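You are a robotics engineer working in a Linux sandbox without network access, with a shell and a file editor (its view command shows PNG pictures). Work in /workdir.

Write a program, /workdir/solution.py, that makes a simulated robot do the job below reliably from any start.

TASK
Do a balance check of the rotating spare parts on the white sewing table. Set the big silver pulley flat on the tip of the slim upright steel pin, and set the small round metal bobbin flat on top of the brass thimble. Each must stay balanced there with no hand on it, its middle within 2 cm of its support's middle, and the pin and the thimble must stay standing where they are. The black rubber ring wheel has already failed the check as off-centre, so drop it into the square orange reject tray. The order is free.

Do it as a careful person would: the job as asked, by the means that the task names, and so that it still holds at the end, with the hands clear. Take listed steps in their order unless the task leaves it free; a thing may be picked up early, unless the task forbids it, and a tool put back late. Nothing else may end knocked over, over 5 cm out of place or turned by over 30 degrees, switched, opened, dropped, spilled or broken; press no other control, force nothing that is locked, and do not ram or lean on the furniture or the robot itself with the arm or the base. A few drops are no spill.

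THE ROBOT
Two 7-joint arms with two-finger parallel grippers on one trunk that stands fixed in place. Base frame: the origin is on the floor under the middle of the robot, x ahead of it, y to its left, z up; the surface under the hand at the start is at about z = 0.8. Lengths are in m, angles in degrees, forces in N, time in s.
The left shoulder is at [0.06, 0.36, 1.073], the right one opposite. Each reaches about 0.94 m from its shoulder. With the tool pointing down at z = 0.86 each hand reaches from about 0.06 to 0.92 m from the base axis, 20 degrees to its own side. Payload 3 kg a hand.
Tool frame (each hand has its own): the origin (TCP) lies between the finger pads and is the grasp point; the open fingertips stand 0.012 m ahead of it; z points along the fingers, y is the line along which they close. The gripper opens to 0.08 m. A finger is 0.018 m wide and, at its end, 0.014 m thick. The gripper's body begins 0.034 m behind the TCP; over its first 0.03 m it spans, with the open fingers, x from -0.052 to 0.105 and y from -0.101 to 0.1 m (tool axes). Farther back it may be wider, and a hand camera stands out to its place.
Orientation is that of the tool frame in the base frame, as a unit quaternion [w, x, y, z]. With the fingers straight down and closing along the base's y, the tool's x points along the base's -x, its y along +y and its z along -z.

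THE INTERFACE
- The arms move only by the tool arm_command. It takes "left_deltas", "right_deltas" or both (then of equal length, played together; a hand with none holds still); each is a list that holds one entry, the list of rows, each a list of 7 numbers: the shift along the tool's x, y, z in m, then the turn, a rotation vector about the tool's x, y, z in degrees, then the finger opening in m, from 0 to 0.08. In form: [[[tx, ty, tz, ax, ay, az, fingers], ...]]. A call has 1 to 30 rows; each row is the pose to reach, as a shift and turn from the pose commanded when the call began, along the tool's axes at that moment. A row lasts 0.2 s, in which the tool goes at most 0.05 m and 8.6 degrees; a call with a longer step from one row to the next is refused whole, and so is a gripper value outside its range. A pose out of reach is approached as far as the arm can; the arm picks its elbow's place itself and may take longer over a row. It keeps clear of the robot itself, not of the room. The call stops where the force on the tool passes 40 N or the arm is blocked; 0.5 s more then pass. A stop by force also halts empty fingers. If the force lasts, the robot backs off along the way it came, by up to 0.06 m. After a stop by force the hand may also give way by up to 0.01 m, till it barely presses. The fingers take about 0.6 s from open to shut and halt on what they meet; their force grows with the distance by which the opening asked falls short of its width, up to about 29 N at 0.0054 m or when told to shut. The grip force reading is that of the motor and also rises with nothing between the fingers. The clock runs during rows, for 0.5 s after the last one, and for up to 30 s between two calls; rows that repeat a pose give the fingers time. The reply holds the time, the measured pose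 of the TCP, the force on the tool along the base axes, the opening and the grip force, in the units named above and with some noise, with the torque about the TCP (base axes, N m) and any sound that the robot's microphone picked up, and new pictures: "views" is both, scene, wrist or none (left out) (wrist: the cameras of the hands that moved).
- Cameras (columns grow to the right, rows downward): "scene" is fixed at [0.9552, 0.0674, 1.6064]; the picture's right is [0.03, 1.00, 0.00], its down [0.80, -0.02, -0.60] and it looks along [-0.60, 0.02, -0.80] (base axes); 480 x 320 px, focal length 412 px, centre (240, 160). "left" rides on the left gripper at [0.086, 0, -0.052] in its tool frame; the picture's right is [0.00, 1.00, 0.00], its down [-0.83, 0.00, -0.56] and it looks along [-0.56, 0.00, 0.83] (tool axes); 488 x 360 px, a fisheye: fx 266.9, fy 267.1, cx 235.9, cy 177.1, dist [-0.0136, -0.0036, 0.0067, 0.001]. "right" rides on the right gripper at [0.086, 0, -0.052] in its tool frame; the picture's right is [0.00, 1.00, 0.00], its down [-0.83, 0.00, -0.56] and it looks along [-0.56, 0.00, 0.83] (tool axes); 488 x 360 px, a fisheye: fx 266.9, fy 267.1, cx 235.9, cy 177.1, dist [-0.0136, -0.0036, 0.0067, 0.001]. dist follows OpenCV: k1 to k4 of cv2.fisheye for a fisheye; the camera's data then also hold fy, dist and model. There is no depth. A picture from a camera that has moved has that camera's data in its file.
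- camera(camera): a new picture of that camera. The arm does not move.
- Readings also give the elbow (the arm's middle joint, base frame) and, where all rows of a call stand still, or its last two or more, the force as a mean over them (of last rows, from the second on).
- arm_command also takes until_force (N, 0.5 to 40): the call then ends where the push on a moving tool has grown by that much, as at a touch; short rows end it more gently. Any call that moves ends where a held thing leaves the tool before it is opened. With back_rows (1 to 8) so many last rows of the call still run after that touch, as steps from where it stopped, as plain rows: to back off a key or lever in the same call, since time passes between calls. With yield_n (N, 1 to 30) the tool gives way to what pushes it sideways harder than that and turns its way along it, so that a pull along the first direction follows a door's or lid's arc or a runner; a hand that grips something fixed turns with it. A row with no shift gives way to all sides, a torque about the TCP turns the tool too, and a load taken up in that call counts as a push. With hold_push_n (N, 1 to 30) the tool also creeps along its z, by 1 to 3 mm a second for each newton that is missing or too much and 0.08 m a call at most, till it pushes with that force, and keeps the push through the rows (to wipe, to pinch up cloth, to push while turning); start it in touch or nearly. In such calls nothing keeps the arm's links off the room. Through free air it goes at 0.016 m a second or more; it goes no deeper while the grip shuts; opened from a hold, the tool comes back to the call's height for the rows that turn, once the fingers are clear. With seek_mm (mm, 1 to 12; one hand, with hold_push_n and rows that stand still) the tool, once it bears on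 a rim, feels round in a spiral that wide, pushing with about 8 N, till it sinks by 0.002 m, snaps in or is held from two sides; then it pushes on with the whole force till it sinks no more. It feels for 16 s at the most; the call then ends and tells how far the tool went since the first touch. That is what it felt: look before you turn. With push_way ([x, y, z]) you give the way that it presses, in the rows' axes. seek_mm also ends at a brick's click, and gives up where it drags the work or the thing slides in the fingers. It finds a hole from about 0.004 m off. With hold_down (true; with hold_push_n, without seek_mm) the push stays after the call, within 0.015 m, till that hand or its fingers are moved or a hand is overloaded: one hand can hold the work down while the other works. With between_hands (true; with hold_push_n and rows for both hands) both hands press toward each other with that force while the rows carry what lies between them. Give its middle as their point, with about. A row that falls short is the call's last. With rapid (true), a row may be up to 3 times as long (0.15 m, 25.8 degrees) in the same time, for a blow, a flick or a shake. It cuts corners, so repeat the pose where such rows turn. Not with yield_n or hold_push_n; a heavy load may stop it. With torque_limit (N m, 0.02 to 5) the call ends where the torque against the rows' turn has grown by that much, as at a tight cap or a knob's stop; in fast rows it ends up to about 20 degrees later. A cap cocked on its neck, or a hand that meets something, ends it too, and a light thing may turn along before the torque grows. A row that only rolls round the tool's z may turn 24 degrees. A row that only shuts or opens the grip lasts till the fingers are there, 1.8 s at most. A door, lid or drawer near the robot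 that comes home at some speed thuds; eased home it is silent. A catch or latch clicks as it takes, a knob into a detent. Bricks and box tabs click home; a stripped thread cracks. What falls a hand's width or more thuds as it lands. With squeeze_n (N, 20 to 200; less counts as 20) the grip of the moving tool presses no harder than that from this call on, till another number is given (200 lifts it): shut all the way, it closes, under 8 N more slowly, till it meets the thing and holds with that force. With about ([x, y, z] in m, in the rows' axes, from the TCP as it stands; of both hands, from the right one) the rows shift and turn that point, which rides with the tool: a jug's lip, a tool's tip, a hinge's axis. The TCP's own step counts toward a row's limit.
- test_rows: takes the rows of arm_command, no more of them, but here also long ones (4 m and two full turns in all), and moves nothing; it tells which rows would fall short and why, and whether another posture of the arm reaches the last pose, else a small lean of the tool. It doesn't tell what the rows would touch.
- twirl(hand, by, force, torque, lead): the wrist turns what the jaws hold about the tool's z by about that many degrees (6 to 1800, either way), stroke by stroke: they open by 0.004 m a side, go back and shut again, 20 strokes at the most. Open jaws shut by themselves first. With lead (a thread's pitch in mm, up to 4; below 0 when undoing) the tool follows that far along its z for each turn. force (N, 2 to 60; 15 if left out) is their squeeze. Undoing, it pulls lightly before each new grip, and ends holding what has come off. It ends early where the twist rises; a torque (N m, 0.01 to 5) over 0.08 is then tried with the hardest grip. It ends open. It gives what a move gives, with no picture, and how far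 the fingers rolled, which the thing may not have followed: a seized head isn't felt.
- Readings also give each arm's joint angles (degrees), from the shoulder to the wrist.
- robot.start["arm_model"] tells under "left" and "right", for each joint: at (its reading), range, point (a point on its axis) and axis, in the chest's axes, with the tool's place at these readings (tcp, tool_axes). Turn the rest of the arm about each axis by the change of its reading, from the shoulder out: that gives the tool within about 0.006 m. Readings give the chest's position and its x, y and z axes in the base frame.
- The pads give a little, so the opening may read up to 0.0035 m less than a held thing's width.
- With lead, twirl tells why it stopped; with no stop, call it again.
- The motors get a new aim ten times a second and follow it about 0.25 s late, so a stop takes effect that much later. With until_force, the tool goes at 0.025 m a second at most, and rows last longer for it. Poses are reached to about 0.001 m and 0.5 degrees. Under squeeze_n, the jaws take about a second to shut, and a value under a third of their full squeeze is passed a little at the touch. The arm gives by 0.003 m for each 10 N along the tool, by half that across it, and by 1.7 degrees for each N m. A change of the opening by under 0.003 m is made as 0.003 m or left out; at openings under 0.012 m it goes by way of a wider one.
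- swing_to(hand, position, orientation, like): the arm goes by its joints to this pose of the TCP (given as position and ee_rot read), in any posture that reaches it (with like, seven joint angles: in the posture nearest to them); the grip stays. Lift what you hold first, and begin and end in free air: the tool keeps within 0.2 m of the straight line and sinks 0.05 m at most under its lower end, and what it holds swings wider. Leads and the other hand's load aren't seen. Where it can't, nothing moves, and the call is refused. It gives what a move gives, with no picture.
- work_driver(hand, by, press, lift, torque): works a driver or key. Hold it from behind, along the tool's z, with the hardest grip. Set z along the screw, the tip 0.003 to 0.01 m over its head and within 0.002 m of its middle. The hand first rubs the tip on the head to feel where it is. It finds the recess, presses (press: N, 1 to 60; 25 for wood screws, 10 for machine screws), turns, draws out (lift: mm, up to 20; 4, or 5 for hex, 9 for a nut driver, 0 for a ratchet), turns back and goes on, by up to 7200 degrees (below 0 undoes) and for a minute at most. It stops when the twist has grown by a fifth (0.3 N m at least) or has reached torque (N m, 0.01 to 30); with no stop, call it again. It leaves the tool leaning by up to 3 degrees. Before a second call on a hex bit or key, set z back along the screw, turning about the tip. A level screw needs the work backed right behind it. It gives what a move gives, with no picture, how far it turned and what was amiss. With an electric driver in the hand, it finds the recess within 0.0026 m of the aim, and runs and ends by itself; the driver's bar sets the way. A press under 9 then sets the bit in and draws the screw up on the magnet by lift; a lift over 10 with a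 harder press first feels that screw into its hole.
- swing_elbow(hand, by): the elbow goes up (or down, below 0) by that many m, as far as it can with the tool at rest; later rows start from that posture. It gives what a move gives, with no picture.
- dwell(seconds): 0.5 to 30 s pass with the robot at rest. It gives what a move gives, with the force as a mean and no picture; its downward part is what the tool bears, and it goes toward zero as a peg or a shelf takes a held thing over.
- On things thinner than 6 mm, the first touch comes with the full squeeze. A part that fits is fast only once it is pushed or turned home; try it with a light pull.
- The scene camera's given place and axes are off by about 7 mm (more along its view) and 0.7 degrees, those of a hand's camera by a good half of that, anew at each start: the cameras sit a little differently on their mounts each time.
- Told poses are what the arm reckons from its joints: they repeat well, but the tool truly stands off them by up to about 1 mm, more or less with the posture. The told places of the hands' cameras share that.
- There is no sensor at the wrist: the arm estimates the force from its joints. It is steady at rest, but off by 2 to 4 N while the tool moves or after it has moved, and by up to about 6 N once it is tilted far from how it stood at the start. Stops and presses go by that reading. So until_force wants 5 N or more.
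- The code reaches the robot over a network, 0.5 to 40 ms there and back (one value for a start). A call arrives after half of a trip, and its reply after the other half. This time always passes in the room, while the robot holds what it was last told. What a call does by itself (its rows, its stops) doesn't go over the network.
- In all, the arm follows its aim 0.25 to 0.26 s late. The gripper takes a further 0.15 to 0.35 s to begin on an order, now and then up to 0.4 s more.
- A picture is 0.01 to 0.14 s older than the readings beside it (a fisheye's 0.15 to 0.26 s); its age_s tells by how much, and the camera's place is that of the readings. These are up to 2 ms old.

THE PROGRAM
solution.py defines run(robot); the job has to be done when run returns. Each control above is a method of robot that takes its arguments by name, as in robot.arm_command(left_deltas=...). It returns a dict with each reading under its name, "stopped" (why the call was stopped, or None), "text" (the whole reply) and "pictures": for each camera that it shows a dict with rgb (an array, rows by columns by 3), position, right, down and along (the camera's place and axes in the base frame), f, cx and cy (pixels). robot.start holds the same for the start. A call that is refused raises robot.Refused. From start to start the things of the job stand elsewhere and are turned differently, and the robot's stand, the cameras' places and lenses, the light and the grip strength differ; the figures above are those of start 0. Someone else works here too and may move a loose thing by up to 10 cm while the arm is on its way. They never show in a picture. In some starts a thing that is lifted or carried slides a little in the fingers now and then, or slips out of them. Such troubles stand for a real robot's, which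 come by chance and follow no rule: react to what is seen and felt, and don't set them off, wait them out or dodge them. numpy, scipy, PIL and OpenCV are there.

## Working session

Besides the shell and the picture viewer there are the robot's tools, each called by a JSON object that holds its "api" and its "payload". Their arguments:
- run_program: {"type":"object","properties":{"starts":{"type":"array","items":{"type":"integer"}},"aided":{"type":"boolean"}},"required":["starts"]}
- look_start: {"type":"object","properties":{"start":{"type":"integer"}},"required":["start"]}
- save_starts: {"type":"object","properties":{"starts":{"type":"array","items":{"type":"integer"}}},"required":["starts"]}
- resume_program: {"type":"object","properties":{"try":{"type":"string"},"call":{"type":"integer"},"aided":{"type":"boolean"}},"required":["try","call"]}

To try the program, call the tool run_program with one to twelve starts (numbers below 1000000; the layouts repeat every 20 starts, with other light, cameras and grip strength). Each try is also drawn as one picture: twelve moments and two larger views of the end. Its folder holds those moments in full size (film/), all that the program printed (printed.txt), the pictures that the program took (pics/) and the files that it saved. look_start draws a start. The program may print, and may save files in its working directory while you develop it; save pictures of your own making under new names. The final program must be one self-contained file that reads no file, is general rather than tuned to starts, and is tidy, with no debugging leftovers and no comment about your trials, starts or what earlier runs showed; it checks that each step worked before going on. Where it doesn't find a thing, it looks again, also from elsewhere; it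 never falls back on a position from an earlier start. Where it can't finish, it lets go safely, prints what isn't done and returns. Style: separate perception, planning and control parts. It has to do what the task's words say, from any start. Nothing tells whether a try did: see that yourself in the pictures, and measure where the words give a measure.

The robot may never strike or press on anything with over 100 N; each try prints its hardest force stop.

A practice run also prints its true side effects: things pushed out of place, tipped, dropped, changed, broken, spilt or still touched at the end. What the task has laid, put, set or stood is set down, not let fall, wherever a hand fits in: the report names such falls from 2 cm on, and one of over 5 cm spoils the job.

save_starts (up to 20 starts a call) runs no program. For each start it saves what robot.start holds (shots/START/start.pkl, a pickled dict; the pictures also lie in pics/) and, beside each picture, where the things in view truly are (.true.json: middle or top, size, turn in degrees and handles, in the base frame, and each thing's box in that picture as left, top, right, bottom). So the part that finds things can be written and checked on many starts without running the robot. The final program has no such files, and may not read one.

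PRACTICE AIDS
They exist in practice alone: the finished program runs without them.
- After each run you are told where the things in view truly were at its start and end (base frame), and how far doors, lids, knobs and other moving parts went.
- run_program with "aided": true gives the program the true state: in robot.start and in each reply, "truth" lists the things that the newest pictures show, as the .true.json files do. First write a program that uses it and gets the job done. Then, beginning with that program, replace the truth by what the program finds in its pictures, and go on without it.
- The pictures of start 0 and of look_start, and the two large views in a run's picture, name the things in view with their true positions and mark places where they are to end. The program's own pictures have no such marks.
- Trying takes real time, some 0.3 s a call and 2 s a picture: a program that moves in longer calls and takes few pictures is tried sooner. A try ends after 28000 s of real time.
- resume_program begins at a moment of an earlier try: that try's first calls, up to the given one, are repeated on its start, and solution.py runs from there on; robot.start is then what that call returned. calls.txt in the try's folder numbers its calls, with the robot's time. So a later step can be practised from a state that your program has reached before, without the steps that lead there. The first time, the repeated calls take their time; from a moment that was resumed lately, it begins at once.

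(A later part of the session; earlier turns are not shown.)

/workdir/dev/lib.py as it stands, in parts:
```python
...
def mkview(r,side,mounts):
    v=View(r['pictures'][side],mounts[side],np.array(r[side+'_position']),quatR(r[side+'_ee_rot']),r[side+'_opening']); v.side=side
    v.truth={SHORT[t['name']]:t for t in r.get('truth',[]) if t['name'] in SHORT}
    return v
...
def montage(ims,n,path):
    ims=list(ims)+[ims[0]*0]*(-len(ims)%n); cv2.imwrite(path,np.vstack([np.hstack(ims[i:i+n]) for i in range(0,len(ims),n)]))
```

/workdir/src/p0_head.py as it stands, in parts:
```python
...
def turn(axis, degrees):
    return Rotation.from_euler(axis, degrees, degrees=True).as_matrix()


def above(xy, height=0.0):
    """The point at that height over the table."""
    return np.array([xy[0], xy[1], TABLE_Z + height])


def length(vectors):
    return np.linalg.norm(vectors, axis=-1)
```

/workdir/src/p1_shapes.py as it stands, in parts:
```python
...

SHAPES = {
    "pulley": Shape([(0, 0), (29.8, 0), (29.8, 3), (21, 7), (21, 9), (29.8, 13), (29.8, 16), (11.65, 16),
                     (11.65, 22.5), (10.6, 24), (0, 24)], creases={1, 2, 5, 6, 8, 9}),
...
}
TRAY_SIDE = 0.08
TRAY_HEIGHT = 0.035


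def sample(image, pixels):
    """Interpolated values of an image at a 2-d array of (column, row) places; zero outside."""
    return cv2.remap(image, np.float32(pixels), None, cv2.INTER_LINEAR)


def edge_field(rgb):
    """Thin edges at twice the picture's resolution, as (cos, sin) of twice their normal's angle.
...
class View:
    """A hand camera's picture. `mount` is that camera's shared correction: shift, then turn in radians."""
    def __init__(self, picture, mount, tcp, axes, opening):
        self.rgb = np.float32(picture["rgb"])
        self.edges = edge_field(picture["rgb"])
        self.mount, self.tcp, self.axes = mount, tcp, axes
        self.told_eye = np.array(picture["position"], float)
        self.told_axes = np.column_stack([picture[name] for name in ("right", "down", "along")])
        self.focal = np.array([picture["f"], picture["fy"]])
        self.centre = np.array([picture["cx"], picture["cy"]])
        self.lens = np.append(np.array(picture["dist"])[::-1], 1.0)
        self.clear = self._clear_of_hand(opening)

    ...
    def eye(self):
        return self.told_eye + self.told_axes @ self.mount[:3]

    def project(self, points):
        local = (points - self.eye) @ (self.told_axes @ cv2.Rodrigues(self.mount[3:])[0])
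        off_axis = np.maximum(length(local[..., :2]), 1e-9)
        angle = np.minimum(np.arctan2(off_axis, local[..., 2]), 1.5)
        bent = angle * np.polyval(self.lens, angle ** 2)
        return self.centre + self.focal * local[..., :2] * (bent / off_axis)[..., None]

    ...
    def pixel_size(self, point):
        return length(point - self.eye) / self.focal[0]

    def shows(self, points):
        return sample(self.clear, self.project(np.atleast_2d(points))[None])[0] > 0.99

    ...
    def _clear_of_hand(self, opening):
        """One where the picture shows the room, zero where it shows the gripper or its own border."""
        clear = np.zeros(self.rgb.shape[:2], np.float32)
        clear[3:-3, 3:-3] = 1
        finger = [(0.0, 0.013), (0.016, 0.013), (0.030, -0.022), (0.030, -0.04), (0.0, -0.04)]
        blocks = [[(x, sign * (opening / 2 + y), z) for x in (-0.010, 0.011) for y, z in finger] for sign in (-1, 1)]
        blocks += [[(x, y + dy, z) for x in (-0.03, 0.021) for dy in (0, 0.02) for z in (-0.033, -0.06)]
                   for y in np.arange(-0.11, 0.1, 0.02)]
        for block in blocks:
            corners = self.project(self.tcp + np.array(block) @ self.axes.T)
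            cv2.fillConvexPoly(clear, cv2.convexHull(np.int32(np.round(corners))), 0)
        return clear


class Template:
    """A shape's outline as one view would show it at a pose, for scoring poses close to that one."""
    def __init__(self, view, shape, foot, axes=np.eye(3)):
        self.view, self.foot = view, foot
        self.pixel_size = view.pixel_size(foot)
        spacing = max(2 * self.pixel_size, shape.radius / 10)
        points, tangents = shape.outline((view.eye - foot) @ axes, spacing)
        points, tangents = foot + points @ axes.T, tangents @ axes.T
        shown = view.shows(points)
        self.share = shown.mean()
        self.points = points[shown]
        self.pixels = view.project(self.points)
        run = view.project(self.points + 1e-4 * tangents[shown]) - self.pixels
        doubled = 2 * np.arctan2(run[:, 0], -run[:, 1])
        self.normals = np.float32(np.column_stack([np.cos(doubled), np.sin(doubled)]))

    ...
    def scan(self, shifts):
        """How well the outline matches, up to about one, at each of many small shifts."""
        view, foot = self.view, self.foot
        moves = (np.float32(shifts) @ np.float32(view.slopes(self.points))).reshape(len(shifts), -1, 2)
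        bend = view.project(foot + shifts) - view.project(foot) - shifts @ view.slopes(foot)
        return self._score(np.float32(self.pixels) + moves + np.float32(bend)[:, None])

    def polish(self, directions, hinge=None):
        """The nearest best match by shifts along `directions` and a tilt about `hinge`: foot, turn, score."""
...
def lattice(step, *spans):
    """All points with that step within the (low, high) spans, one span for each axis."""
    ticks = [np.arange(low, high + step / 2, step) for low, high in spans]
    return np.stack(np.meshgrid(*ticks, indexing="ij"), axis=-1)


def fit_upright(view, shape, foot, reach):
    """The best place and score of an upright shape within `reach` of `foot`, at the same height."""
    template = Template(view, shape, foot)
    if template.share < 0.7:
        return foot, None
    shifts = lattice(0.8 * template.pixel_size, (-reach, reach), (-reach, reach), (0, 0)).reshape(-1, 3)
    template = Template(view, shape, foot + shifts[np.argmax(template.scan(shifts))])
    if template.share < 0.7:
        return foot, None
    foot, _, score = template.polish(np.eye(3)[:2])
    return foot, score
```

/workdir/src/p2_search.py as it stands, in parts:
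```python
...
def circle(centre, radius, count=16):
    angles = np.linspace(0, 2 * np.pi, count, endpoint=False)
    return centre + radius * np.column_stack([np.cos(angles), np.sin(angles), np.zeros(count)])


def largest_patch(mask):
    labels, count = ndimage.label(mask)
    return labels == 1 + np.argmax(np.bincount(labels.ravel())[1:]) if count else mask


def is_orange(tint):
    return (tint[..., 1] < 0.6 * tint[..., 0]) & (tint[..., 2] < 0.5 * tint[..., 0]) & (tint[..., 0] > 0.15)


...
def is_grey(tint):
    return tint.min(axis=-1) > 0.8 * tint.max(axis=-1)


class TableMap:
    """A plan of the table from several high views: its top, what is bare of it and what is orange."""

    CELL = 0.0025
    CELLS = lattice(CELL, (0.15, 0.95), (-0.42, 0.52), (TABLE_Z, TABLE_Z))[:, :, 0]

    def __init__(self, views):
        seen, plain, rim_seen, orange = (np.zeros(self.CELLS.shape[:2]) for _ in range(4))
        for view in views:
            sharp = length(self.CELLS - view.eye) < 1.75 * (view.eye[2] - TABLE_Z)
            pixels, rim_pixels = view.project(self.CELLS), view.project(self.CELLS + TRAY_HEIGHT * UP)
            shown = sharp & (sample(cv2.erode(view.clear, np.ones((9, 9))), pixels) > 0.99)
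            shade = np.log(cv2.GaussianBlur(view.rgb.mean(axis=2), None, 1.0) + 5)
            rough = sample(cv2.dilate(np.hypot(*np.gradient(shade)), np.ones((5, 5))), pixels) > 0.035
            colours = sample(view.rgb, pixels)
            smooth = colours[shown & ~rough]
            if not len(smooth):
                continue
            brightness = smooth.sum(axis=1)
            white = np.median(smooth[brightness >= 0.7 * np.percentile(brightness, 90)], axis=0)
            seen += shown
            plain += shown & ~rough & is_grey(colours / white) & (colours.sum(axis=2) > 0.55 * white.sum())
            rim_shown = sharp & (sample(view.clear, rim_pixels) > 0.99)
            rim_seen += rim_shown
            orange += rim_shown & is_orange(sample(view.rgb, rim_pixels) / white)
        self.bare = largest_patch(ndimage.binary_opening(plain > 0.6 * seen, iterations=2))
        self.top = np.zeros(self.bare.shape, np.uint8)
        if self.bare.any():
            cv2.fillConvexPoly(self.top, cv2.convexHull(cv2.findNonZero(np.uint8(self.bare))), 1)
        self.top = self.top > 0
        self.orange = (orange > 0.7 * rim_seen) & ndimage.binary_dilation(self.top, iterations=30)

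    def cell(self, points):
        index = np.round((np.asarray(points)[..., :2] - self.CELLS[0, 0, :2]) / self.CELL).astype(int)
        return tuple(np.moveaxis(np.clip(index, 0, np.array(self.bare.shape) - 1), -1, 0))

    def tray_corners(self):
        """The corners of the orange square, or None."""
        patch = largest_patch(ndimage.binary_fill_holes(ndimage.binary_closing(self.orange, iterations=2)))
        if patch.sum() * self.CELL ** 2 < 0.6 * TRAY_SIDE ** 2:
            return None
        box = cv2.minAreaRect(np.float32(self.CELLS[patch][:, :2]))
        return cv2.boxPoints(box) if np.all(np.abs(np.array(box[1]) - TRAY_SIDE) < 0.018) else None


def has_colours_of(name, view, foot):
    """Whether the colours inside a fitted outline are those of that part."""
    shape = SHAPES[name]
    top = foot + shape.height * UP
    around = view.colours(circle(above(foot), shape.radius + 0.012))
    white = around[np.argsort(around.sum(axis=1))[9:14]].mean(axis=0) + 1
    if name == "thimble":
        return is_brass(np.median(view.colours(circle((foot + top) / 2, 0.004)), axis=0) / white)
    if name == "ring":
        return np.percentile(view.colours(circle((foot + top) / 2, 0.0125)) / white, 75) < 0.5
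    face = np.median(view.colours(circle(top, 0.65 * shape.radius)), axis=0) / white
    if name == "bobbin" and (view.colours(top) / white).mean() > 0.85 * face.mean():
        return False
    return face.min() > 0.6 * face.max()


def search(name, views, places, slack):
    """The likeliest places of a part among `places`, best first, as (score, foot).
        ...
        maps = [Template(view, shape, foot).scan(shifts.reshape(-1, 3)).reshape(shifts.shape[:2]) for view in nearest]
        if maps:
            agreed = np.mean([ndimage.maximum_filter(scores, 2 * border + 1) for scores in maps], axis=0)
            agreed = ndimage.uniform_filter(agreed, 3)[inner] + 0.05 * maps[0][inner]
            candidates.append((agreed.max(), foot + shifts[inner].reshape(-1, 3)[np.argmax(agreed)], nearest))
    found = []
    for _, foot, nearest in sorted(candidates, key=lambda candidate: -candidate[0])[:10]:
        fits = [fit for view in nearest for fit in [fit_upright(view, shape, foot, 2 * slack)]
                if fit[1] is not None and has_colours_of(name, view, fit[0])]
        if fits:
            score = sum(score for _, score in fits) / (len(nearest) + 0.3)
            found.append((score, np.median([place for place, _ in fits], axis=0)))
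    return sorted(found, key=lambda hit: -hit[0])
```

View /workdir/dev/a.png

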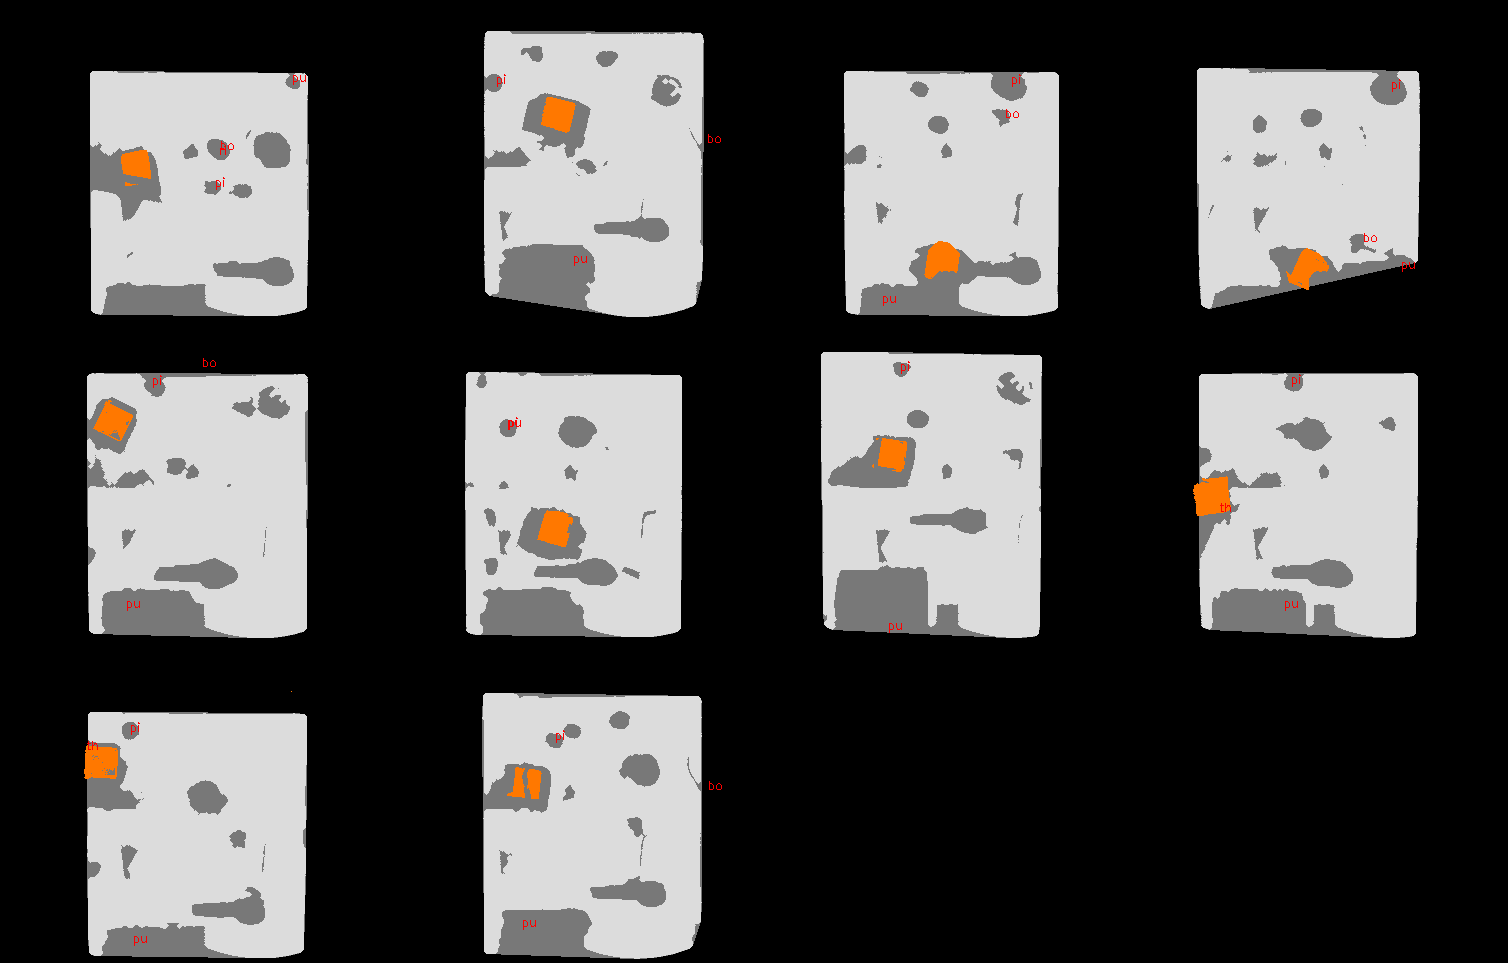

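```bash
cd /workdir/dev; cat > t3.py <<'EOF'
from lib import *
V=pickle.load(open('/workdir/runs/005_start9/views.pkl','rb')); m={'left':np.zeros(6),'right':np.zeros(6)}
vs=[mkview(r,list(r['pictures'])[0],m) for tag,n,r in V if tag=='survey']
ims=[]
for v in vs:
    im=np.uint8(v.rgb[:,:,::-1]).copy(); cs,_=cv2.findContours(np.uint8(v.clear),cv2.RETR_LIST,cv2.CHAIN_APPROX_NONE); cv2.drawContours(im,cs,-1,(0,255,0),1); ims.append(im)
montage(ims,3,'a.png')
EOF
python3 t3.py
```

```text
(no output)
```

View /workdir/dev/a.png

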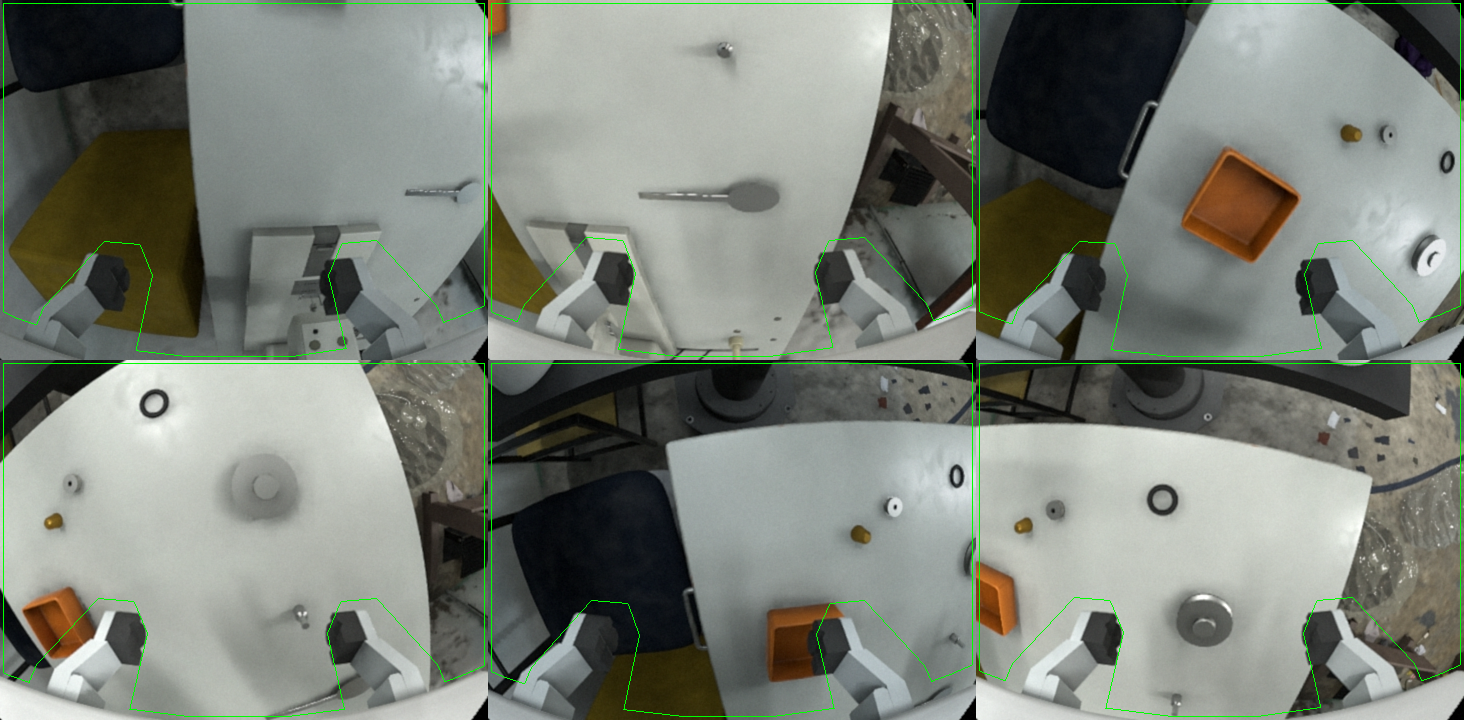

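```bash
cd /workdir; python3 - <<'EOF'
s=open('src/p1_shapes.py').read()
s=s.replace('''SHAPES = {
''','''class TrayRim:
    """The square tray, known by the outer and the inner edge of its rim."""

    radius = 0.04
    height = 0.035
    wall = 0.0025

    def outline(self, eye, spacing):
        run = np.arange(-0.034, 0.0341, spacing)
        side = np.array([(x, y, self.height) for x in (self.radius, self.radius - self.wall) for y in run])
        quarters = [turn("z", angle) for angle in (0, 90, 180, 270)]
        return (np.vstack([side @ quarter.T for quarter in quarters]),
                np.vstack([np.tile(quarter[:, 1], (len(side), 1)) for quarter in quarters]))


SHAPES = {
    "tray": TrayRim(),
''')
s=s.replace("TRAY_SIDE = 0.08\nTRAY_HEIGHT = 0.035\n","")
s=s.replace('''    return cv2.remap(image, np.float32(pixels), None, cv2.INTER_LINEAR)''','''    return np.float32(cv2.remap(image, np.float32(pixels), None, cv2.INTER_LINEAR))''')
s=s.replace('''        self.rgb = np.float32(picture["rgb"])
        self.edges = edge_field(picture["rgb"])''','''        self.rgb = np.ascontiguousarray(picture["rgb"])
        self.edges = edge_field(self.rgb)''')
a=s.index('def fit_upright')
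s=s[:a]+'''def fit_upright(view, shape, foot, reach, axes=np.eye(3)):
    """The best foot and score of an upright shape within `reach` of `foot`, at the same height."""
    template = Template(view, shape, foot, axes)
    if template.usable:
        step = max(0.8 * template.pixel_size, reach / 25)
        shifts = lattice(step, (-reach, reach), (-reach, reach), (0, 0)).reshape(-1, 3)
        template = Template(view, shape, foot + shifts[np.argmax(template.scan(shifts))], axes)
    if not template.usable:
        return foot, 0.0
    foot, _, score = template.polish(np.eye(3)[:2])
    return foot, score


def fit_tray(view, foot, reach):
    """The tray's best foot, axes and score within `reach` of `foot`."""
    fits = [(*fit_upright(view, SHAPES["tray"], foot, reach, turn("z", yaw)), yaw) for yaw in range(0, 90, 2)]
    foot, score, yaw = max(fits, key=lambda fit: fit[1])
    return foot, turn("z", yaw), score


@dataclass
class Hold:
    """How a part sits in the fingers: its foot and axes in the tool frame, and how well that matched."""

    foot: np.ndarray
    axes: np.ndarray
    score: float = 0.0


def fit_held(view, shape, hold):
    """The hold as the view shows it. The part may have slid along the pads or swung between them."""
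    ahead, across, down = view.axes.T
    shifts = lattice(0.0004, (-0.012, 0.012), (-0.0004, 0.0004), (-0.006, 0.013)).reshape(-1, 3) @ view.axes.T
    foot, axes = view.tcp + view.axes @ hold.foot, view.axes @ hold.axes
    fits = []
    for swing in range(-20, 21, 5):
        swung = cv2.Rodrigues(across * np.radians(swing))[0] @ axes
        template = Template(view, shape, foot, swung)
        if template.usable:
            template = Template(view, shape, foot + shifts[np.argmax(template.scan(shifts))], swung)
        if template.usable:
            place, tilt, score = template.polish(np.array([ahead, across, down]), across)
            fits.append(Hold((place - view.tcp) @ view.axes, view.axes.T @ tilt @ swung, score))
    return max(fits, key=lambda fit: fit.score, default=Hold(hold.foot, hold.axes))


def fit_resting(view, shape, hold, z):
    """The hold of a part whose foot is known to be at height `z`, which settles its distance."""
    sight_line = view.tcp + view.axes @ hold.foot - view.eye
    template = Template(view, shape, view.eye + sight_line * (z - view.eye[2]) / sight_line[2], view.axes @ hold.axes)
    place, tilt, score = template.polish(np.eye(3)[:2], view.axes[:, 1])
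    return Hold((place - view.tcp) @ view.axes, view.axes.T @ tilt @ view.axes @ hold.axes, score)


'''
s=s.replace('''        self.share = shown.mean()
''','''        self.usable = shown.mean() > 0.6
''')
s=s.replace("finger = [(0.0, 0.013), (0.016, 0.013), (0.030, -0.022), (0.030, -0.04), (0.0, -0.04)]","finger = [(0.0, 0.012), (0.014, 0.012), (0.027, -0.022), (0.027, -0.04), (0.0, -0.04)]").replace("for x in (-0.010, 0.011)","for x in (-0.01, 0.01)")
open('src/p1_shapes.py','w').write(s)

s=open('src/p2_search.py').read()
a=s.index('class TableMap'); b=s.index('def has_colours_of')
s=s[:a]+'''class TableMap:
    """A plan of the table from several high views.

    `top` is the whole table top, `busy` is where some view shows anything on it,
    `taken` is where most views do, and `orange` is where the tray's rim may be.
    """

    CELL = 0.0025
    CELLS = lattice(CELL, (0.15, 0.95), (-0.42, 0.52), (TABLE_Z, TABLE_Z))[:, :, 0]

    def __init__(self, views):
        seen, plain, rim_seen, orange = np.sum([self._votes(view) for view in views], axis=0)
        bare = largest_patch(ndimage.binary_opening(plain > 0.6 * seen, iterations=2))
        hull = np.zeros(bare.shape, np.uint8)
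        if bare.any():
            cv2.fillConvexPoly(hull, cv2.convexHull(cv2.findNonZero(np.uint8(bare))), 1)
        self.inset = ndimage.distance_transform_edt(hull) * self.CELL
        self.top = self.inset > 0.006
        self.busy = self.top & (plain <= 0.7 * seen)
        self.taken = ndimage.binary_opening(self.top & (plain < 0.5 * seen), iterations=2)
        self.orange = (orange > 0.7 * rim_seen) & ndimage.binary_dilation(self.top, iterations=30)

    def _votes(self, view):
        """For each cell: whether the view shows it, as plain table; and the same at rim height, as orange."""
        clear = cv2.erode(view.clear, np.ones((15, 31)))
        steep = length(self.CELLS - view.eye) < 1.75 * (view.eye[2] - TABLE_Z)
        pixels, rim_pixels = view.project(self.CELLS), view.project(self.CELLS + TrayRim.height * UP)
        shown, rim_shown = (steep & (sample(clear, places) > 0.99) for places in (pixels, rim_pixels))
        shade = np.log(cv2.GaussianBlur(view.rgb.mean(axis=2), None, 1.0) + 5)
        smooth = shown & (sample(cv2.dilate(np.hypot(*np.gradient(shade)), np.ones((5, 5))), pixels) < 0.035)
        if not smooth.any():
            return np.zeros((4, *shown.shape), bool)
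        colours = sample(view.rgb, pixels)
        brightness = colours.mean(axis=2)
        white = np.median(colours[smooth & (brightness >= 0.7 * np.percentile(brightness[smooth], 90))], axis=0) + 1
        plain = smooth & is_grey(colours / white) & (brightness > 0.4 * white.mean())
        return np.array([shown, plain, rim_shown, rim_shown & is_orange(sample(view.rgb, rim_pixels) / white)])

    def distance_to_edge(self, points):
        index = np.round((points[..., :2] - self.CELLS[0, 0, :2]) / self.CELL).astype(int)
        index = np.clip(index, 0, np.array(self.inset.shape) - 1)
        return self.inset[index[..., 0], index[..., 1]]


'''+s[b:]
s=s.replace('''    if name == "thimble":
        return is_brass''','''    if name == "tray":
        return is_orange(np.median(view.colours(circle(top, 0.03)), axis=0))
    if name == "thimble":
        return is_brass''')
s=s.replace("if fit[1] is not None and has_colours_of","if fit[1] > 0 and has_colours_of")
s=s.replace("return (tint[..., 1] < 0.6 * tint[..., 0]) & (tint[..., 2] < 0.5 * tint[..., 0]) & (tint[..., 0] > 0.15)","return (tint[..., 1] < 0.65 * tint[..., 0]) & (tint[..., 2] < 0.55 * tint[..., 0]) & (tint[..., 0] > 0.15)")
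s+='''def shows_ring_in_tray(view, foot, axes):
    """Whether a ring's worth of black shows through the tray's opening."""
    step = 0.001
    opening = lattice(step, (-0.034, 0.034), (-0.034, 0.034), (TrayRim.height, TrayRim.height)).reshape(-1, 3)
    points = foot + opening @ axes.T
    red, green, _ = view.colours(points[view.shows(points)]).T
    black = (red < 0.5 * np.median(red)) & (red - green < 0.2 * np.median(red - green))
    return black.sum() * step ** 2 > 1e-4


'''
open('src/p2_search.py','w').write(s)
EOF
cat > src/p3_world.py <<'EOF'
# ---------------------------------------------------------------------------
# Perception: where things are
# ---------------------------------------------------------------------------

LEAST_SCORE = {"tray": 0.3, "pulley": 0.26, "ring": 0.4, "thimble": 0.33, "bobbin": 0.25, "pin": 0.2}


@dataclass(eq=False)
class Thing:
    """A thing at one place. `sightings` holds, for each view of it there, the pixel of its anchor."""

    name: str
    foot: np.ndarray
    axes: np.ndarray = field(default_factory=lambda: np.eye(3))
    sightings: dict = field(default_factory=dict)

    @property
    def shape(self):
        return SHAPES[self.name]

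    @property
    def top(self):
        return self.foot + self.shape.height * UP

    @property
    def anchor(self):
        return self.foot + 0.7 * self.shape.height * UP


class World:
    """What is known of the table, of the things on it and of the cameras' mounts."""

    def __init__(self):
        self.mounts = {side: np.zeros(6) for side in SHOULDERS}
        self.things = {}
        self.last_known = {}
        self.records = []
        self.table = None
        self.clutter = np.zeros((0, 3))

    def lose(self, name, near=None):
        """Forget where a thing is, keeping only where to begin looking for it."""
        thing = self.things.pop(name, None)
        if near is not None or thing:
            self.last_known[name] = above(thing.foot if near is None else near)

    def map_table(self, views, thorough):
        """Map the table and look all over it for the things that are missing."""
        self.table = table = TableMap(views)
        if "tray" not in self.things and table.orange.any():
            self.find_tray(views, table.CELLS[largest_patch(ndimage.binary_closing(table.orange, iterations=4))])
        for name in SHAPES:
            if name != "tray" and name not in self.things:
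                self.find_part(name, views, table.CELLS[table.top if thorough else table.busy])
        self.clutter = table.CELLS[::2, ::2][table.taken[::2, ::2]]
        for thing in self.things.values():
            blur = 1.4 * thing.shape.radius + 0.5 * (thing.top[2] - TABLE_Z) + 0.01
            self.clutter = self.clutter[length(self.clutter - above(thing.foot)) > blur]

    def find_tray(self, views, orange_places):
        if not len(orange_places):
            return
        middle = orange_places.mean(axis=0)
        nearest = sorted(views, key=lambda view: view.pixel_size(middle))[:3]
        foot, axes, score = max((fit_tray(view, middle, 0.025) for view in nearest), key=lambda fit: fit[2])
        if score > LEAST_SCORE["tray"]:
            self.things["tray"] = Thing("tray", foot, axes)

    def find_part(self, name, views, places):
        """Take the best match for the part that is on the table and not where something else stands."""
        for score, foot in search(name, views, places, slack=0.005):
            free = all(length(above(other.foot) - foot) > other.shape.radius + 0.8 * SHAPES[name].radius
                       for other in self.things.values())
            if score > LEAST_SCORE[name] and free and self.table.distance_to_edge(circle(foot, 0.02)).max() > 0:
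                self._measure(self._add(name, foot), views, 0.01)
                return

    def sight(self, name, view):
        """Whether the view shows the thing about where it is believed to be; if so its place is refined."""
        thing = self.things[name]
        if name == "tray":
            foot, axes, score = fit_tray(view, thing.foot, 0.012)
        else:
            foot, score = fit_upright(view, thing.shape, thing.foot, 0.01)
        if score < LEAST_SCORE[name] or not has_colours_of(name, view, foot):
            return False
        if name == "tray":
            thing.foot, thing.axes = foot, axes
            return True
        self._measure(thing, [view], 0.01)
        foot, _ = fit_upright(view, thing.shape, thing.foot, 0.01)
        if length(foot - thing.foot) > 0.0015:
            thing.sightings.pop(view, None)
            self._measure(self._add(name, foot), [view], 0.003)
        return True

    def shows_done(self, name, target, view):
        """Whether the view shows the ring in the tray, or a part lying flat on top of its support."""
        if target == "tray":
            if not self.sight("tray", view):
                return False
            tray = self.things["tray"]
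            foot, done = tray.foot, shows_ring_in_tray(view, tray.foot, tray.axes)
        else:
            foot, score = fit_upright(view, SHAPES[name], self.things[target].top, 0.005)
            done = score > LEAST_SCORE[name] and has_colours_of(name, view, foot)
        if done:
            self.things[name] = Thing(name, foot)
        return done

    def _add(self, name, foot):
        self.things[name] = Thing(name, above(foot))
        self.records.append(self.things[name])
        return self.things[name]

    def _measure(self, thing, views, reach):
        """Add sightings, calibrate, and repeat with all of the thing's views under the better mounts."""
        for _ in range(2):
            for view in views:
                foot, score = fit_upright(view, thing.shape, thing.foot, reach)
                if score > LEAST_SCORE[thing.name] and view.pixel_size(foot) < 0.0014:
                    thing.sightings[view] = view.project(thing.anchor + foot - thing.foot)
            self._calibrate()
            views = list(thing.sightings)

    def _calibrate(self):
        """One robust least-squares step for both mounts and all places, from all sightings."""
        sides = list(self.mounts.values())
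        size = 12 + 2 * len(self.records)
        rows, misses = [], []
        for index, thing in enumerate(self.records):
            for view, pixel in thing.sightings.items():
                slopes = view.slopes(thing.anchor).T
                start = 0 if view.mount is sides[0] else 6
                row = np.zeros((2, size))
                row[:, start:start + 3] = -slopes @ view.told_axes
                row[:, start + 3:start + 6] = slopes @ np.cross(thing.anchor - view.eye, view.told_axes.T).T
                row[:, 12 + 2 * index:14 + 2 * index] = slopes[:, :2]
                noise = np.hypot(0.35, 0.0002 / view.pixel_size(thing.anchor))
                rows.append(row / noise)
                misses.append((pixel - view.project(thing.anchor)) / noise)
        if not rows:
            return
        rows, misses = np.array(rows), np.array(misses)
        prior, present = np.ones(size), np.zeros(size)
        prior[:12] = np.tile(1 / np.array([0.003, 0.003, 0.006, 0.007, 0.007, 0.007]), 2)
        present[:12] = np.concatenate(sides)
        weights = np.ones(len(rows))
        for _ in range(8):
            system = np.vstack([(rows * weights[:, None, None]).reshape(-1, size), np.diag(prior)])
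            step = np.linalg.lstsq(system, np.append(misses * weights[:, None], -prior * present), rcond=None)[0]
            weights = 1 / np.hypot(1, length(rows @ step - misses) / 2)
        for mount, change in zip(sides, step[:12].reshape(2, 6)):
            mount += change
        for thing, change in zip(self.records, step[12:].reshape(-1, 2)):
            thing.foot[:2] += change


EOF
cat > src/p4_plan.py <<'EOF'
# ---------------------------------------------------------------------------
# Planning
# ---------------------------------------------------------------------------

TIP_GAP = 0.0015
CARRY_HEIGHT = 0.046
WRIST_REACH = (0.17, 0.706)
CAMERA_IN_TOOL = np.array([0.086, 0.0, -0.052])
LEANS = (0, -8, -15)
TRAY_LEANS = (0, -8, -15, -22)


def tool_axes(yaw, lean=0):
    """Fingers down, with the camera facing along `yaw`. A lean below zero points them that way too."""
    return turn("z", yaw) @ np.diag([-1.0, 1.0, -1.0]) @ turn("y", lean)


def bearing(side, point):
    way = point - SHOULDERS[side]
    return np.degrees(np.arctan2(way[1], way[0]))


def wrist_distance(side, tcp, axes):
    """How far the wrist is from the shoulder at a tool pose."""
    flange = tcp - 0.207 * axes[:, 2] - SHOULDERS[side]
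    along = flange @ axes[:, 2]
    return np.hypot(along, length(flange - along * axes[:, 2]) - 0.088)


def reaches(side, tcp, axes):
    return WRIST_REACH[0] < wrist_distance(side, tcp, axes) < WRIST_REACH[1]


def least_lean(side, points, leans):
    """The first of the leans with which the arm's fingertips reach all the points, or None."""
    for lean in leans:
        if all(reaches(side, point + FINGERTIP * UP, tool_axes(bearing(side, point), lean)) for point in points):
            return lean
    return None


def strain(side, points):
    """How far the most awkward of the points is from the middle of the arm's range."""
    return max(abs(length((point - SHOULDERS[side])[:2]) - 0.5) for point in points)


def choose_arm(part, target):
    """The side and lean that pick the part up, and whether that arm gets it to the target too."""
    options = []
    for side in SHOULDERS:
        pick_lean = least_lean(side, [part.foot], LEANS)
        if pick_lean is None:
            continue
        if target.name == "tray":
            lean = None if least_lean(side, [target.top], TRAY_LEANS) is None else pick_lean
        else:
            lean = least_lean(side, [part.foot, target.top], LEANS)
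        options.append((lean is None, -(lean or pick_lean), strain(side, [part.foot, target.foot]), side))
    if not options:
        return None
    stranded, lean, _, side = min(options)
    return side, -lean, not stranded


def viewpoint(side, spot, yaw, height, back, lean=0):
    """A tool pose with the camera `height` over the table and `back` short of `spot`, kept within reach."""
    axes = tool_axes(yaw, lean)
    tcp = above(spot, height) - back * turn("z", yaw)[:, 0] - axes @ CAMERA_IN_TOOL
    outward = turn("z", bearing(side, tcp))[:, 0]
    for _ in range(3):
        distance = wrist_distance(side, tcp, axes)
        tcp = tcp + outward * (np.clip(distance, WRIST_REACH[0] + 0.04, WRIST_REACH[1] - 0.005) - distance)
    return tcp, axes


def survey_poses(round_number):
    """Sides and tool poses from which the cameras cover the table; each round uses other ones."""
    shift, twist, height = [(0.0, 0, 0.25), (-0.07, 25, 0.22), (0.0, -20, 0.28)][round_number % 3]
    for x, yaw, lean in ((0.62, 15, 5), (0.46, -10, 15), (0.30, 15, 15)):
        for side, y, sign in (("right", -0.09, 1), ("left", 0.24, -1)):
            yield side, viewpoint(side, (max(x + shift, 0.3), y), sign * yaw + twist, height, 0.0, lean)


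def rest_pose(side):
    return np.array([0.38, np.sign(SHOULDERS[side][1]) * 0.43, 1.1]), tool_axes(0)


def approach_opening(shape):
    return min(FULL_OPENING, 2 * shape.radius + 0.018)


class Planner:
    """Chooses hand poses and routes that keep clear of all that is on the table, but the part in hand."""

    CLUTTER_HEIGHT = 0.02

    def __init__(self, world, name):
        self.table, self.shape = world.table, SHAPES[name]
        posts = [(x, y, 0.0, TABLE_Z + self.CLUTTER_HEIGHT) for x, y, _ in world.clutter]
        self.owners = ["clutter"] * len(posts)
        for thing in world.things.values():
            if thing.name == "tray":
                spots = thing.foot + lattice(0.02, (-0.03, 0.03), (-0.03, 0.03), (0, 0)).reshape(-1, 3) @ thing.axes.T
                posts += [(x, y, 0.012, thing.top[2]) for x, y, _ in spots]
            elif thing.name != name:
                posts.append((*thing.foot[:2], thing.shape.radius, thing.top[2]))
            self.owners += [thing.name] * (len(posts) - len(self.owners))
        self.posts = np.array(posts).reshape(-1, 4)

    def room(self, points, ignore=None):
        """Each point's distance from the nearest obstacle."""
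        posts = self.posts[[owner != ignore for owner in self.owners]]
        sideways = np.maximum(length(points[..., None, :2] - posts[:, :2]) - posts[:, 2], 0)
        over = np.maximum(points[..., None, 2] - posts[:, 3], 0)
        return np.hypot(sideways, over).min(axis=-1, initial=1.0)

    def hazard(self, points):
        """How bad it would be if the part fell at each point: near or on a thing, or near the table's edge."""
        floor = points * [1, 1, 0] + TABLE_Z * UP
        crowding = np.maximum(1 - (self.room(floor) - self.shape.radius) / 0.04, 0)
        brink = np.maximum(1.5 - self.table.distance_to_edge(points) / 0.04, 0)
        return crowding ** 2 + brink ** 2

    def _pose_cost(self, tcp, axes, watched, ignore=None):
        """Grows as the open hand, or the camera's line of sight to `watched`, comes near an obstacle."""
        half = approach_opening(self.shape) / 2
        finger = [(0.0, 0.012), (0.014, 0.012), (0.017, -0.003), (0.022, -0.013), (0.027, -0.022)]
        hand = [(x, sign * (half + y), z) for x in (-0.01, 0, 0.01) for sign in (-1, 1) for y, z in finger]
        hand = np.vstack([hand, lattice(0.02, (-0.052, 0.105), (-0.1, 0.1), (-0.034, -0.034)).reshape(-1, 3)])
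        sight_line = np.linspace(tcp + axes @ CAMERA_IN_TOOL, watched, 20)
        tight = max(1 - self.room(tcp + hand @ axes.T, ignore).min() / 0.012, 0)
        hidden = max(1 - self.room(sight_line, ignore).min() / 0.015, 0)
        return 20 * tight ** 2 + hidden

    def _best_yaw(self, side, point, lean, cost):
        """The tool axes of least cost; among equals, those that leave the wrist straightest."""
        options = [(tool_axes(bearing(side, point) + twist, lean), twist) for twist in range(-100, 101, 10)]
        return min(options, key=lambda option: cost(option[0]) + 0.2 * (option[1] / 100) ** 2)[0]

    def table_pose(self, side, foot, lean):
        """The tool pose that has the fingers round the part lying at `foot`."""
        tilt = np.radians(abs(lean))
        rise = TIP_GAP + FINGERTIP * np.cos(tilt) + 0.009 * np.sin(tilt)

        def tcp(axes):
            return above(foot - axes[:, 2] * (rise - self.shape.height / 2), rise)

        axes = self._best_yaw(side, foot, lean, lambda axes: self._pose_cost(tcp(axes), axes, foot)
                              + 50 * (not reaches(side, tcp(axes), axes)))
        return tcp(axes), axes

    def waiting_pose(self, side, support, lean):
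        """The tool pose that holds the part beside its support, with the support in front of the camera."""
        def tcp(axes):
            ahead = np.cross(axes[:, 1], UP)
            return above(support.foot, CARRY_HEIGHT + FINGERTIP + TIP_GAP) + ahead * (self.shape.radius + 0.027)

        def cost(axes):
            placing = support.top + (FINGERTIP + TIP_GAP) * UP
            within = reaches(side, tcp(axes), axes) and reaches(side, placing, axes)
            return self._pose_cost(placing, axes, support.top, support.name) + self.hazard(tcp(axes)) + 50 * (not within)

        axes = self._best_yaw(side, support.foot, lean, cost)
        return tcp(axes), axes

    def route(self, start, end):
        """Two waypoints and the end of a short way over bare table."""
        step = 0.01
        grid = lattice(step, (0.2, 0.9), (-0.35, 0.45), (end[2], end[2]))[:, :, 0]
        hazards = np.array([self.hazard(row) for row in grid])

        def cost(here, there):
            points = here + np.linspace(0, 1, 40).reshape(-1, *[1] * max(here.ndim, there.ndim)) * (there - here)
            index = np.moveaxis((points[..., :2] - grid[0, 0, :2]) / step, -1, 0)
            risk = ndimage.map_coordinates(hazards, index, order=1, mode="nearest").mean(axis=0)
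            return length(there - here) * (1 + 6 * risk)

        corners = grid[::3, ::3].reshape(-1, 3)
        corners = corners[length(corners - start) + length(corners - end) < length(end - start) + 0.25]
        corners = np.vstack([[(start + end) / 2], corners[self.within(corners)]])
        total = cost(start, corners)[:, None] + cost(corners[:, None], corners[None]) + cost(corners, end)
        first, second = np.unravel_index(np.argmin(total), total.shape)
        return [corners[first], corners[second], end]

    def free_spot(self, near, sides):
        """A bare place on the table, close to `near`, that the arms on those sides all reach."""
        spots = lattice(0.02, (0.25, 0.75), (-0.3, 0.4), (TABLE_Z, TABLE_Z)).reshape(-1, 3)
        spots = np.array([spot for spot in spots if all(strain(side, [spot]) < 0.2 for side in sides)])
        return spots[np.argmin(self.hazard(spots) + length(spots - above(near)))]


EOF
python3 - <<'EOF'
s=open('/workdir/src/p4_plan.py').read()
s=s.replace("def route(self, start, end):","def route(self, side, start, end):")
s=s.replace("""        corners = np.vstack([[(start + end) / 2], corners[self.within(corners)]])
""","""        corners = np.array([(start + end) / 2] + [corner for corner in corners if strain(side, [corner]) < 0.24])
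""")
open('/workdir/src/p4_plan.py','w').write(s)
EOF
cat > src/p5_control.py <<'EOF'
# ---------------------------------------------------------------------------
# Control: one arm
# ---------------------------------------------------------------------------

class Setback(Exception):
    """A step did not work; the job may be taken up again."""


class NotFound(Exception):
    """A thing was not found although it was looked for from several places."""


class Arm:
    """Moves one hand in the base frame. Every move starts from the measured pose, so errors don't add up."""

    ROW_TIME = 0.2
    ROW_TURN = 7.5
    MOST_ROWS = 30
    TOUCH_FORCE = 6

    def __init__(self, robot, side, mount):
        self.robot, self.side, self.mount = robot, side, mount
        self.asked_opening = FULL_OPENING
        self._read(robot.start)

    def _read(self, reply):
        w, x, y, z = reply[f"{self.side}_ee_rot"]
        self.axes = Rotation.from_quat([x, y, z, w]).as_matrix()
        self.tcp = np.array(reply[f"{self.side}_position"])
        self.opening = reply[f"{self.side}_opening"]

    def _send(self, steps, **options):
        rows = [[*map(float, step), float(self.asked_opening)] for step in steps]
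        try:
            reply = self.robot.arm_command(**{f"{self.side}_deltas": [rows]}, **options)
        except self.robot.Refused as refusal:
            raise Setback(f"a move was refused: {refusal}") from refusal
        self._read(reply)
        return reply

    def _play(self, poses, **options):
        """Go through the poses, one a row. Returns why the arm stopped early, or None."""
        for first in range(0, len(poses), self.MOST_ROWS):
            steps = [[*(tcp - self.tcp) @ self.axes, *Rotation.from_matrix(self.axes.T @ axes).as_rotvec(degrees=True)]
                     for tcp, axes in poses[first:first + self.MOST_ROWS]]
            stopped = self._send(steps, **options)["stopped"]
            if stopped:
                return stopped
        return None

    def follow(self, points, axes=None, speed=0.22):
        """Go through the points while turning to `axes`, starting and ending gently."""
        points = np.array([self.tcp, *points])
        axes = self.axes if axes is None else axes
        swing = Rotation.from_matrix(self.axes.T @ axes).as_rotvec()
        gone = np.append(0, np.cumsum(length(np.diff(points, axis=0)) + 1e-9))
        even_rows = max(gone[-1] / (speed * self.ROW_TIME), np.degrees(length(swing)) / self.ROW_TURN)
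        pace = np.convolve(np.ones(int(np.ceil(even_rows))), np.ones(3))
        poses = [(np.array([np.interp(share * gone[-1], gone, column) for column in points.T]),
                  self.axes @ cv2.Rodrigues(share * swing)[0]) for share in np.cumsum(pace) / pace.sum()]
        stopped = self._play(poses)
        if stopped:
            raise Setback(stopped)
        if length(self.tcp - points[-1]) > 0.008 or Rotation.from_matrix(self.axes.T @ axes).magnitude() > 0.05:
            raise Setback(f"the {self.side} hand fell short of its pose")

    def move(self, tcp, axes=None, speed=0.22):
        self.follow([tcp], axes, speed)

    def rise_to(self, z, speed=0.1):
        if self.tcp[2] < z - 0.001:
            self.move([*self.tcp[:2], z], speed=speed)

    def trim(self, tcp, axes, tolerance):
        """Take out what is left of the error across the table, at the present height."""
        for _ in range(3):
            if length((tcp - self.tcp)[:2]) > tolerance:
                self.move([*tcp[:2], self.tcp[2]], axes, speed=0.02)

    def feel(self, tcp, creep):
        """Go straight to `tcp`, the last `creep` of the way very slowly. Returns whether a touch ended it."""
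        way = tcp - self.tcp
        brisk = max(length(way) - creep, 0)
        marks = np.append(np.arange(0, brisk, 0.004), np.arange(brisk, length(way), 0.0006))[1:]
        poses = [(self.tcp + way * mark / length(way), self.axes) for mark in marks] + [(tcp, self.axes)]
        return self._play(poses, until_force=self.TOUCH_FORCE) is not None

    def set_fingers(self, opening):
        self.asked_opening = opening
        self._send(np.zeros((3, 6)))

    def open_to(self, opening):
        for _ in range(3):
            if self.asked_opening == opening and abs(self.opening - opening) < 0.003:
                return
            self.set_fingers(opening)
        raise Setback("the fingers did not open as asked")

    def look(self):
        """A view taken after a still row, since a picture is older than the readings beside it."""
        picture = self._send(np.zeros((1, 6)), views="wrist")["pictures"][self.side]
        return View(picture, self.mount, self.tcp, self.axes, self.opening)


# ---------------------------------------------------------------------------
# Control: the job
# ---------------------------------------------------------------------------

# The tallest stack comes last, so that the hand never has to work low beside it.
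JOBS = {"ring": "tray", "bobbin": "thimble", "pulley": "pin"}
SQUEEZE = {"ring": 0.004, "bobbin": 0.008, "pulley": 0.009}
TRAVEL_Z = TABLE_Z + 0.1
BALANCE_TOLERANCE = 0.001
MOST_TRIES = 8


class Worker:
    """Does the jobs with one arm at a time, checking each step and starting over after a setback."""

    def __init__(self, robot):
        self.world = World()
        self.arms = {side: Arm(robot, side, self.world.mounts[side]) for side in SHOULDERS}
        self.arm = self.arms["left"]
        self.surveys = 0
        self.part = self.hold = self.lean = None

    # Getting about

    def travel(self, arm, tcp, axes):
        """Move an empty hand, over the tops of all things."""
        if length((tcp - arm.tcp)[:2]) < 0.08 and min(tcp[2], arm.tcp[2]) > self.hover_z() - 0.005:
            arm.move(tcp, axes)
            return
        arm.rise_to(self.hover_z())
        arm.follow([[*point[:2], max(point[2], TRAVEL_Z)] for point in (arm.tcp, tcp)] + [tcp], axes)

    def hover_z(self):
        tops = [thing.top[2] for thing in self.world.things.values()]
        return max(tops + [TABLE_Z + TrayRim.height]) + FINGERTIP + 0.018

    def rest(self, arm):
        tcp, axes = rest_pose(arm.side)
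        if length(arm.tcp - tcp) > 0.02:
            self.travel(arm, tcp, axes)

    def use(self, side):
        for arm in self.arms.values():
            if arm.side != side:
                self.rest(arm)
        self.arm = self.arms[side]

    def use_nearest(self, spot):
        if strain(self.arm.side, [spot]) > 0.22:
            self.use(min(SHOULDERS, key=lambda side: strain(side, [spot])))
        else:
            self.use(self.arm.side)

    # Looking

    def look_at(self, spot, twist, height, back, lean=0):
        arm = self.arm
        self.travel(arm, *viewpoint(arm.side, spot, bearing(arm.side, spot) + twist, height, back, lean))
        return arm.look()

    def survey(self):
        views = []
        for side, pose in survey_poses(self.surveys):
            self.arms[side].asked_opening = FULL_OPENING
            self.travel(self.arms[side], *pose)
            views.append(self.arms[side].look())
        self.world.map_table(views, thorough=self.surveys > 0)
        self.surveys += 1

    def locate(self, name):
        """The thing, looked for first where it was last known and then all over the table."""
        world = self.world
        if name not in world.things and name in world.last_known and name != "tray":
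            spot = world.last_known[name]
            self.use_nearest(spot)
            views = [self.look_at(spot, twist, 0.21, 0.07, lean=12) for twist in (-35, 35)]
            places = world.table.CELLS[world.table.top]
            world.find_part(name, views, places[length(places - spot) < 0.14])
        for _ in range(3):
            if name not in world.things:
                self.survey()
        if name not in world.things:
            raise NotFound(f"the {name} is not to be seen standing on the table")
        return world.things[name]

    def confirm(self, name, view):
        if not self.world.sight(name, view):
            self.world.lose(name)
            raise Setback(f"the {name} is not where it was")
        return self.world.things[name]

    def examine(self, name):
        """Measure a target from close by. Views from far apart also pin down the camera's mount."""
        spot = self.world.things[name].foot
        if name == "tray":
            self.confirm(name, self.look_at(spot, 0, 0.19, 0.08))
            return
        height = self.hover_z() - TABLE_Z - CAMERA_IN_TOOL[2]
        sightings = [self.world.sight(name, self.look_at(spot, twist, height, 0.055)) for twist in (-55, 55)]
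        if not all(sightings):
            self.confirm(name, self.look_at(spot, 0, height, 0.045))

    def inspect(self, name):
        """Whether the part is where the job wants it, judged from up to three sides."""
        target = self.locate(JOBS[name])
        self.use_nearest(target.foot)
        height, back = (0.19, 0.07) if target.name == "tray" else (0.155, 0.07)
        return any(self.world.shows_done(name, target.name, self.look_at(target.foot, twist, height, back))
                   for twist in (0, 45, -45))

    # Handling

    def holding(self):
        arm = self.arm
        return (self.part is not None and arm.opening > arm.asked_opening + 0.001
                and -0.0045 < arm.opening - 2 * SHAPES[self.part].radius < 0.003)

    def check_grip(self):
        if not self.holding():
            raise Setback(f"the {self.part} is not in the fingers")

    def pick(self, name, lean):
        arm, world = self.arm, self.world
        planner = Planner(world, name)
        tcp, axes = planner.table_pose(arm.side, world.things[name].foot, lean)
        self.travel(arm, np.array([*tcp[:2], self.hover_z()]), axes)
        arm.open_to(approach_opening(SHAPES[name]))
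        offset = tcp - world.things[name].foot
        tcp = self.confirm(name, arm.look()).foot + offset
        arm.trim(tcp, axes, 0.002)
        if arm.feel(tcp, creep=0.002) and arm.tcp[2] > tcp[2] + 0.002:
            world.lose(name)
            raise Setback(f"the fingers met something on their way down to the {name}")
        if world.sight(name, arm.look()):
            arm.trim(world.things[name].foot + offset, axes, 0.0015)
        foot = world.things[name].foot
        self.part, self.lean, self.hold = name, lean, Hold((foot - arm.tcp) @ arm.axes * [1, 0, 1], arm.axes.T)
        world.lose(name)
        arm.set_fingers(2 * SHAPES[name].radius - SQUEEZE[name])
        self.check_grip()

    def carry(self, tcp, axes):
        arm = self.arm
        arm.rise_to(tcp[2], speed=0.06)
        self.check_grip()
        arm.follow(Planner(self.world, self.part).route(arm.side, arm.tcp, tcp), axes, speed=0.11)
        self.check_grip()

    def release(self):
        """Open the fingers, and withdraw straight up from whatever was between them."""
        arm, name = self.arm, self.part
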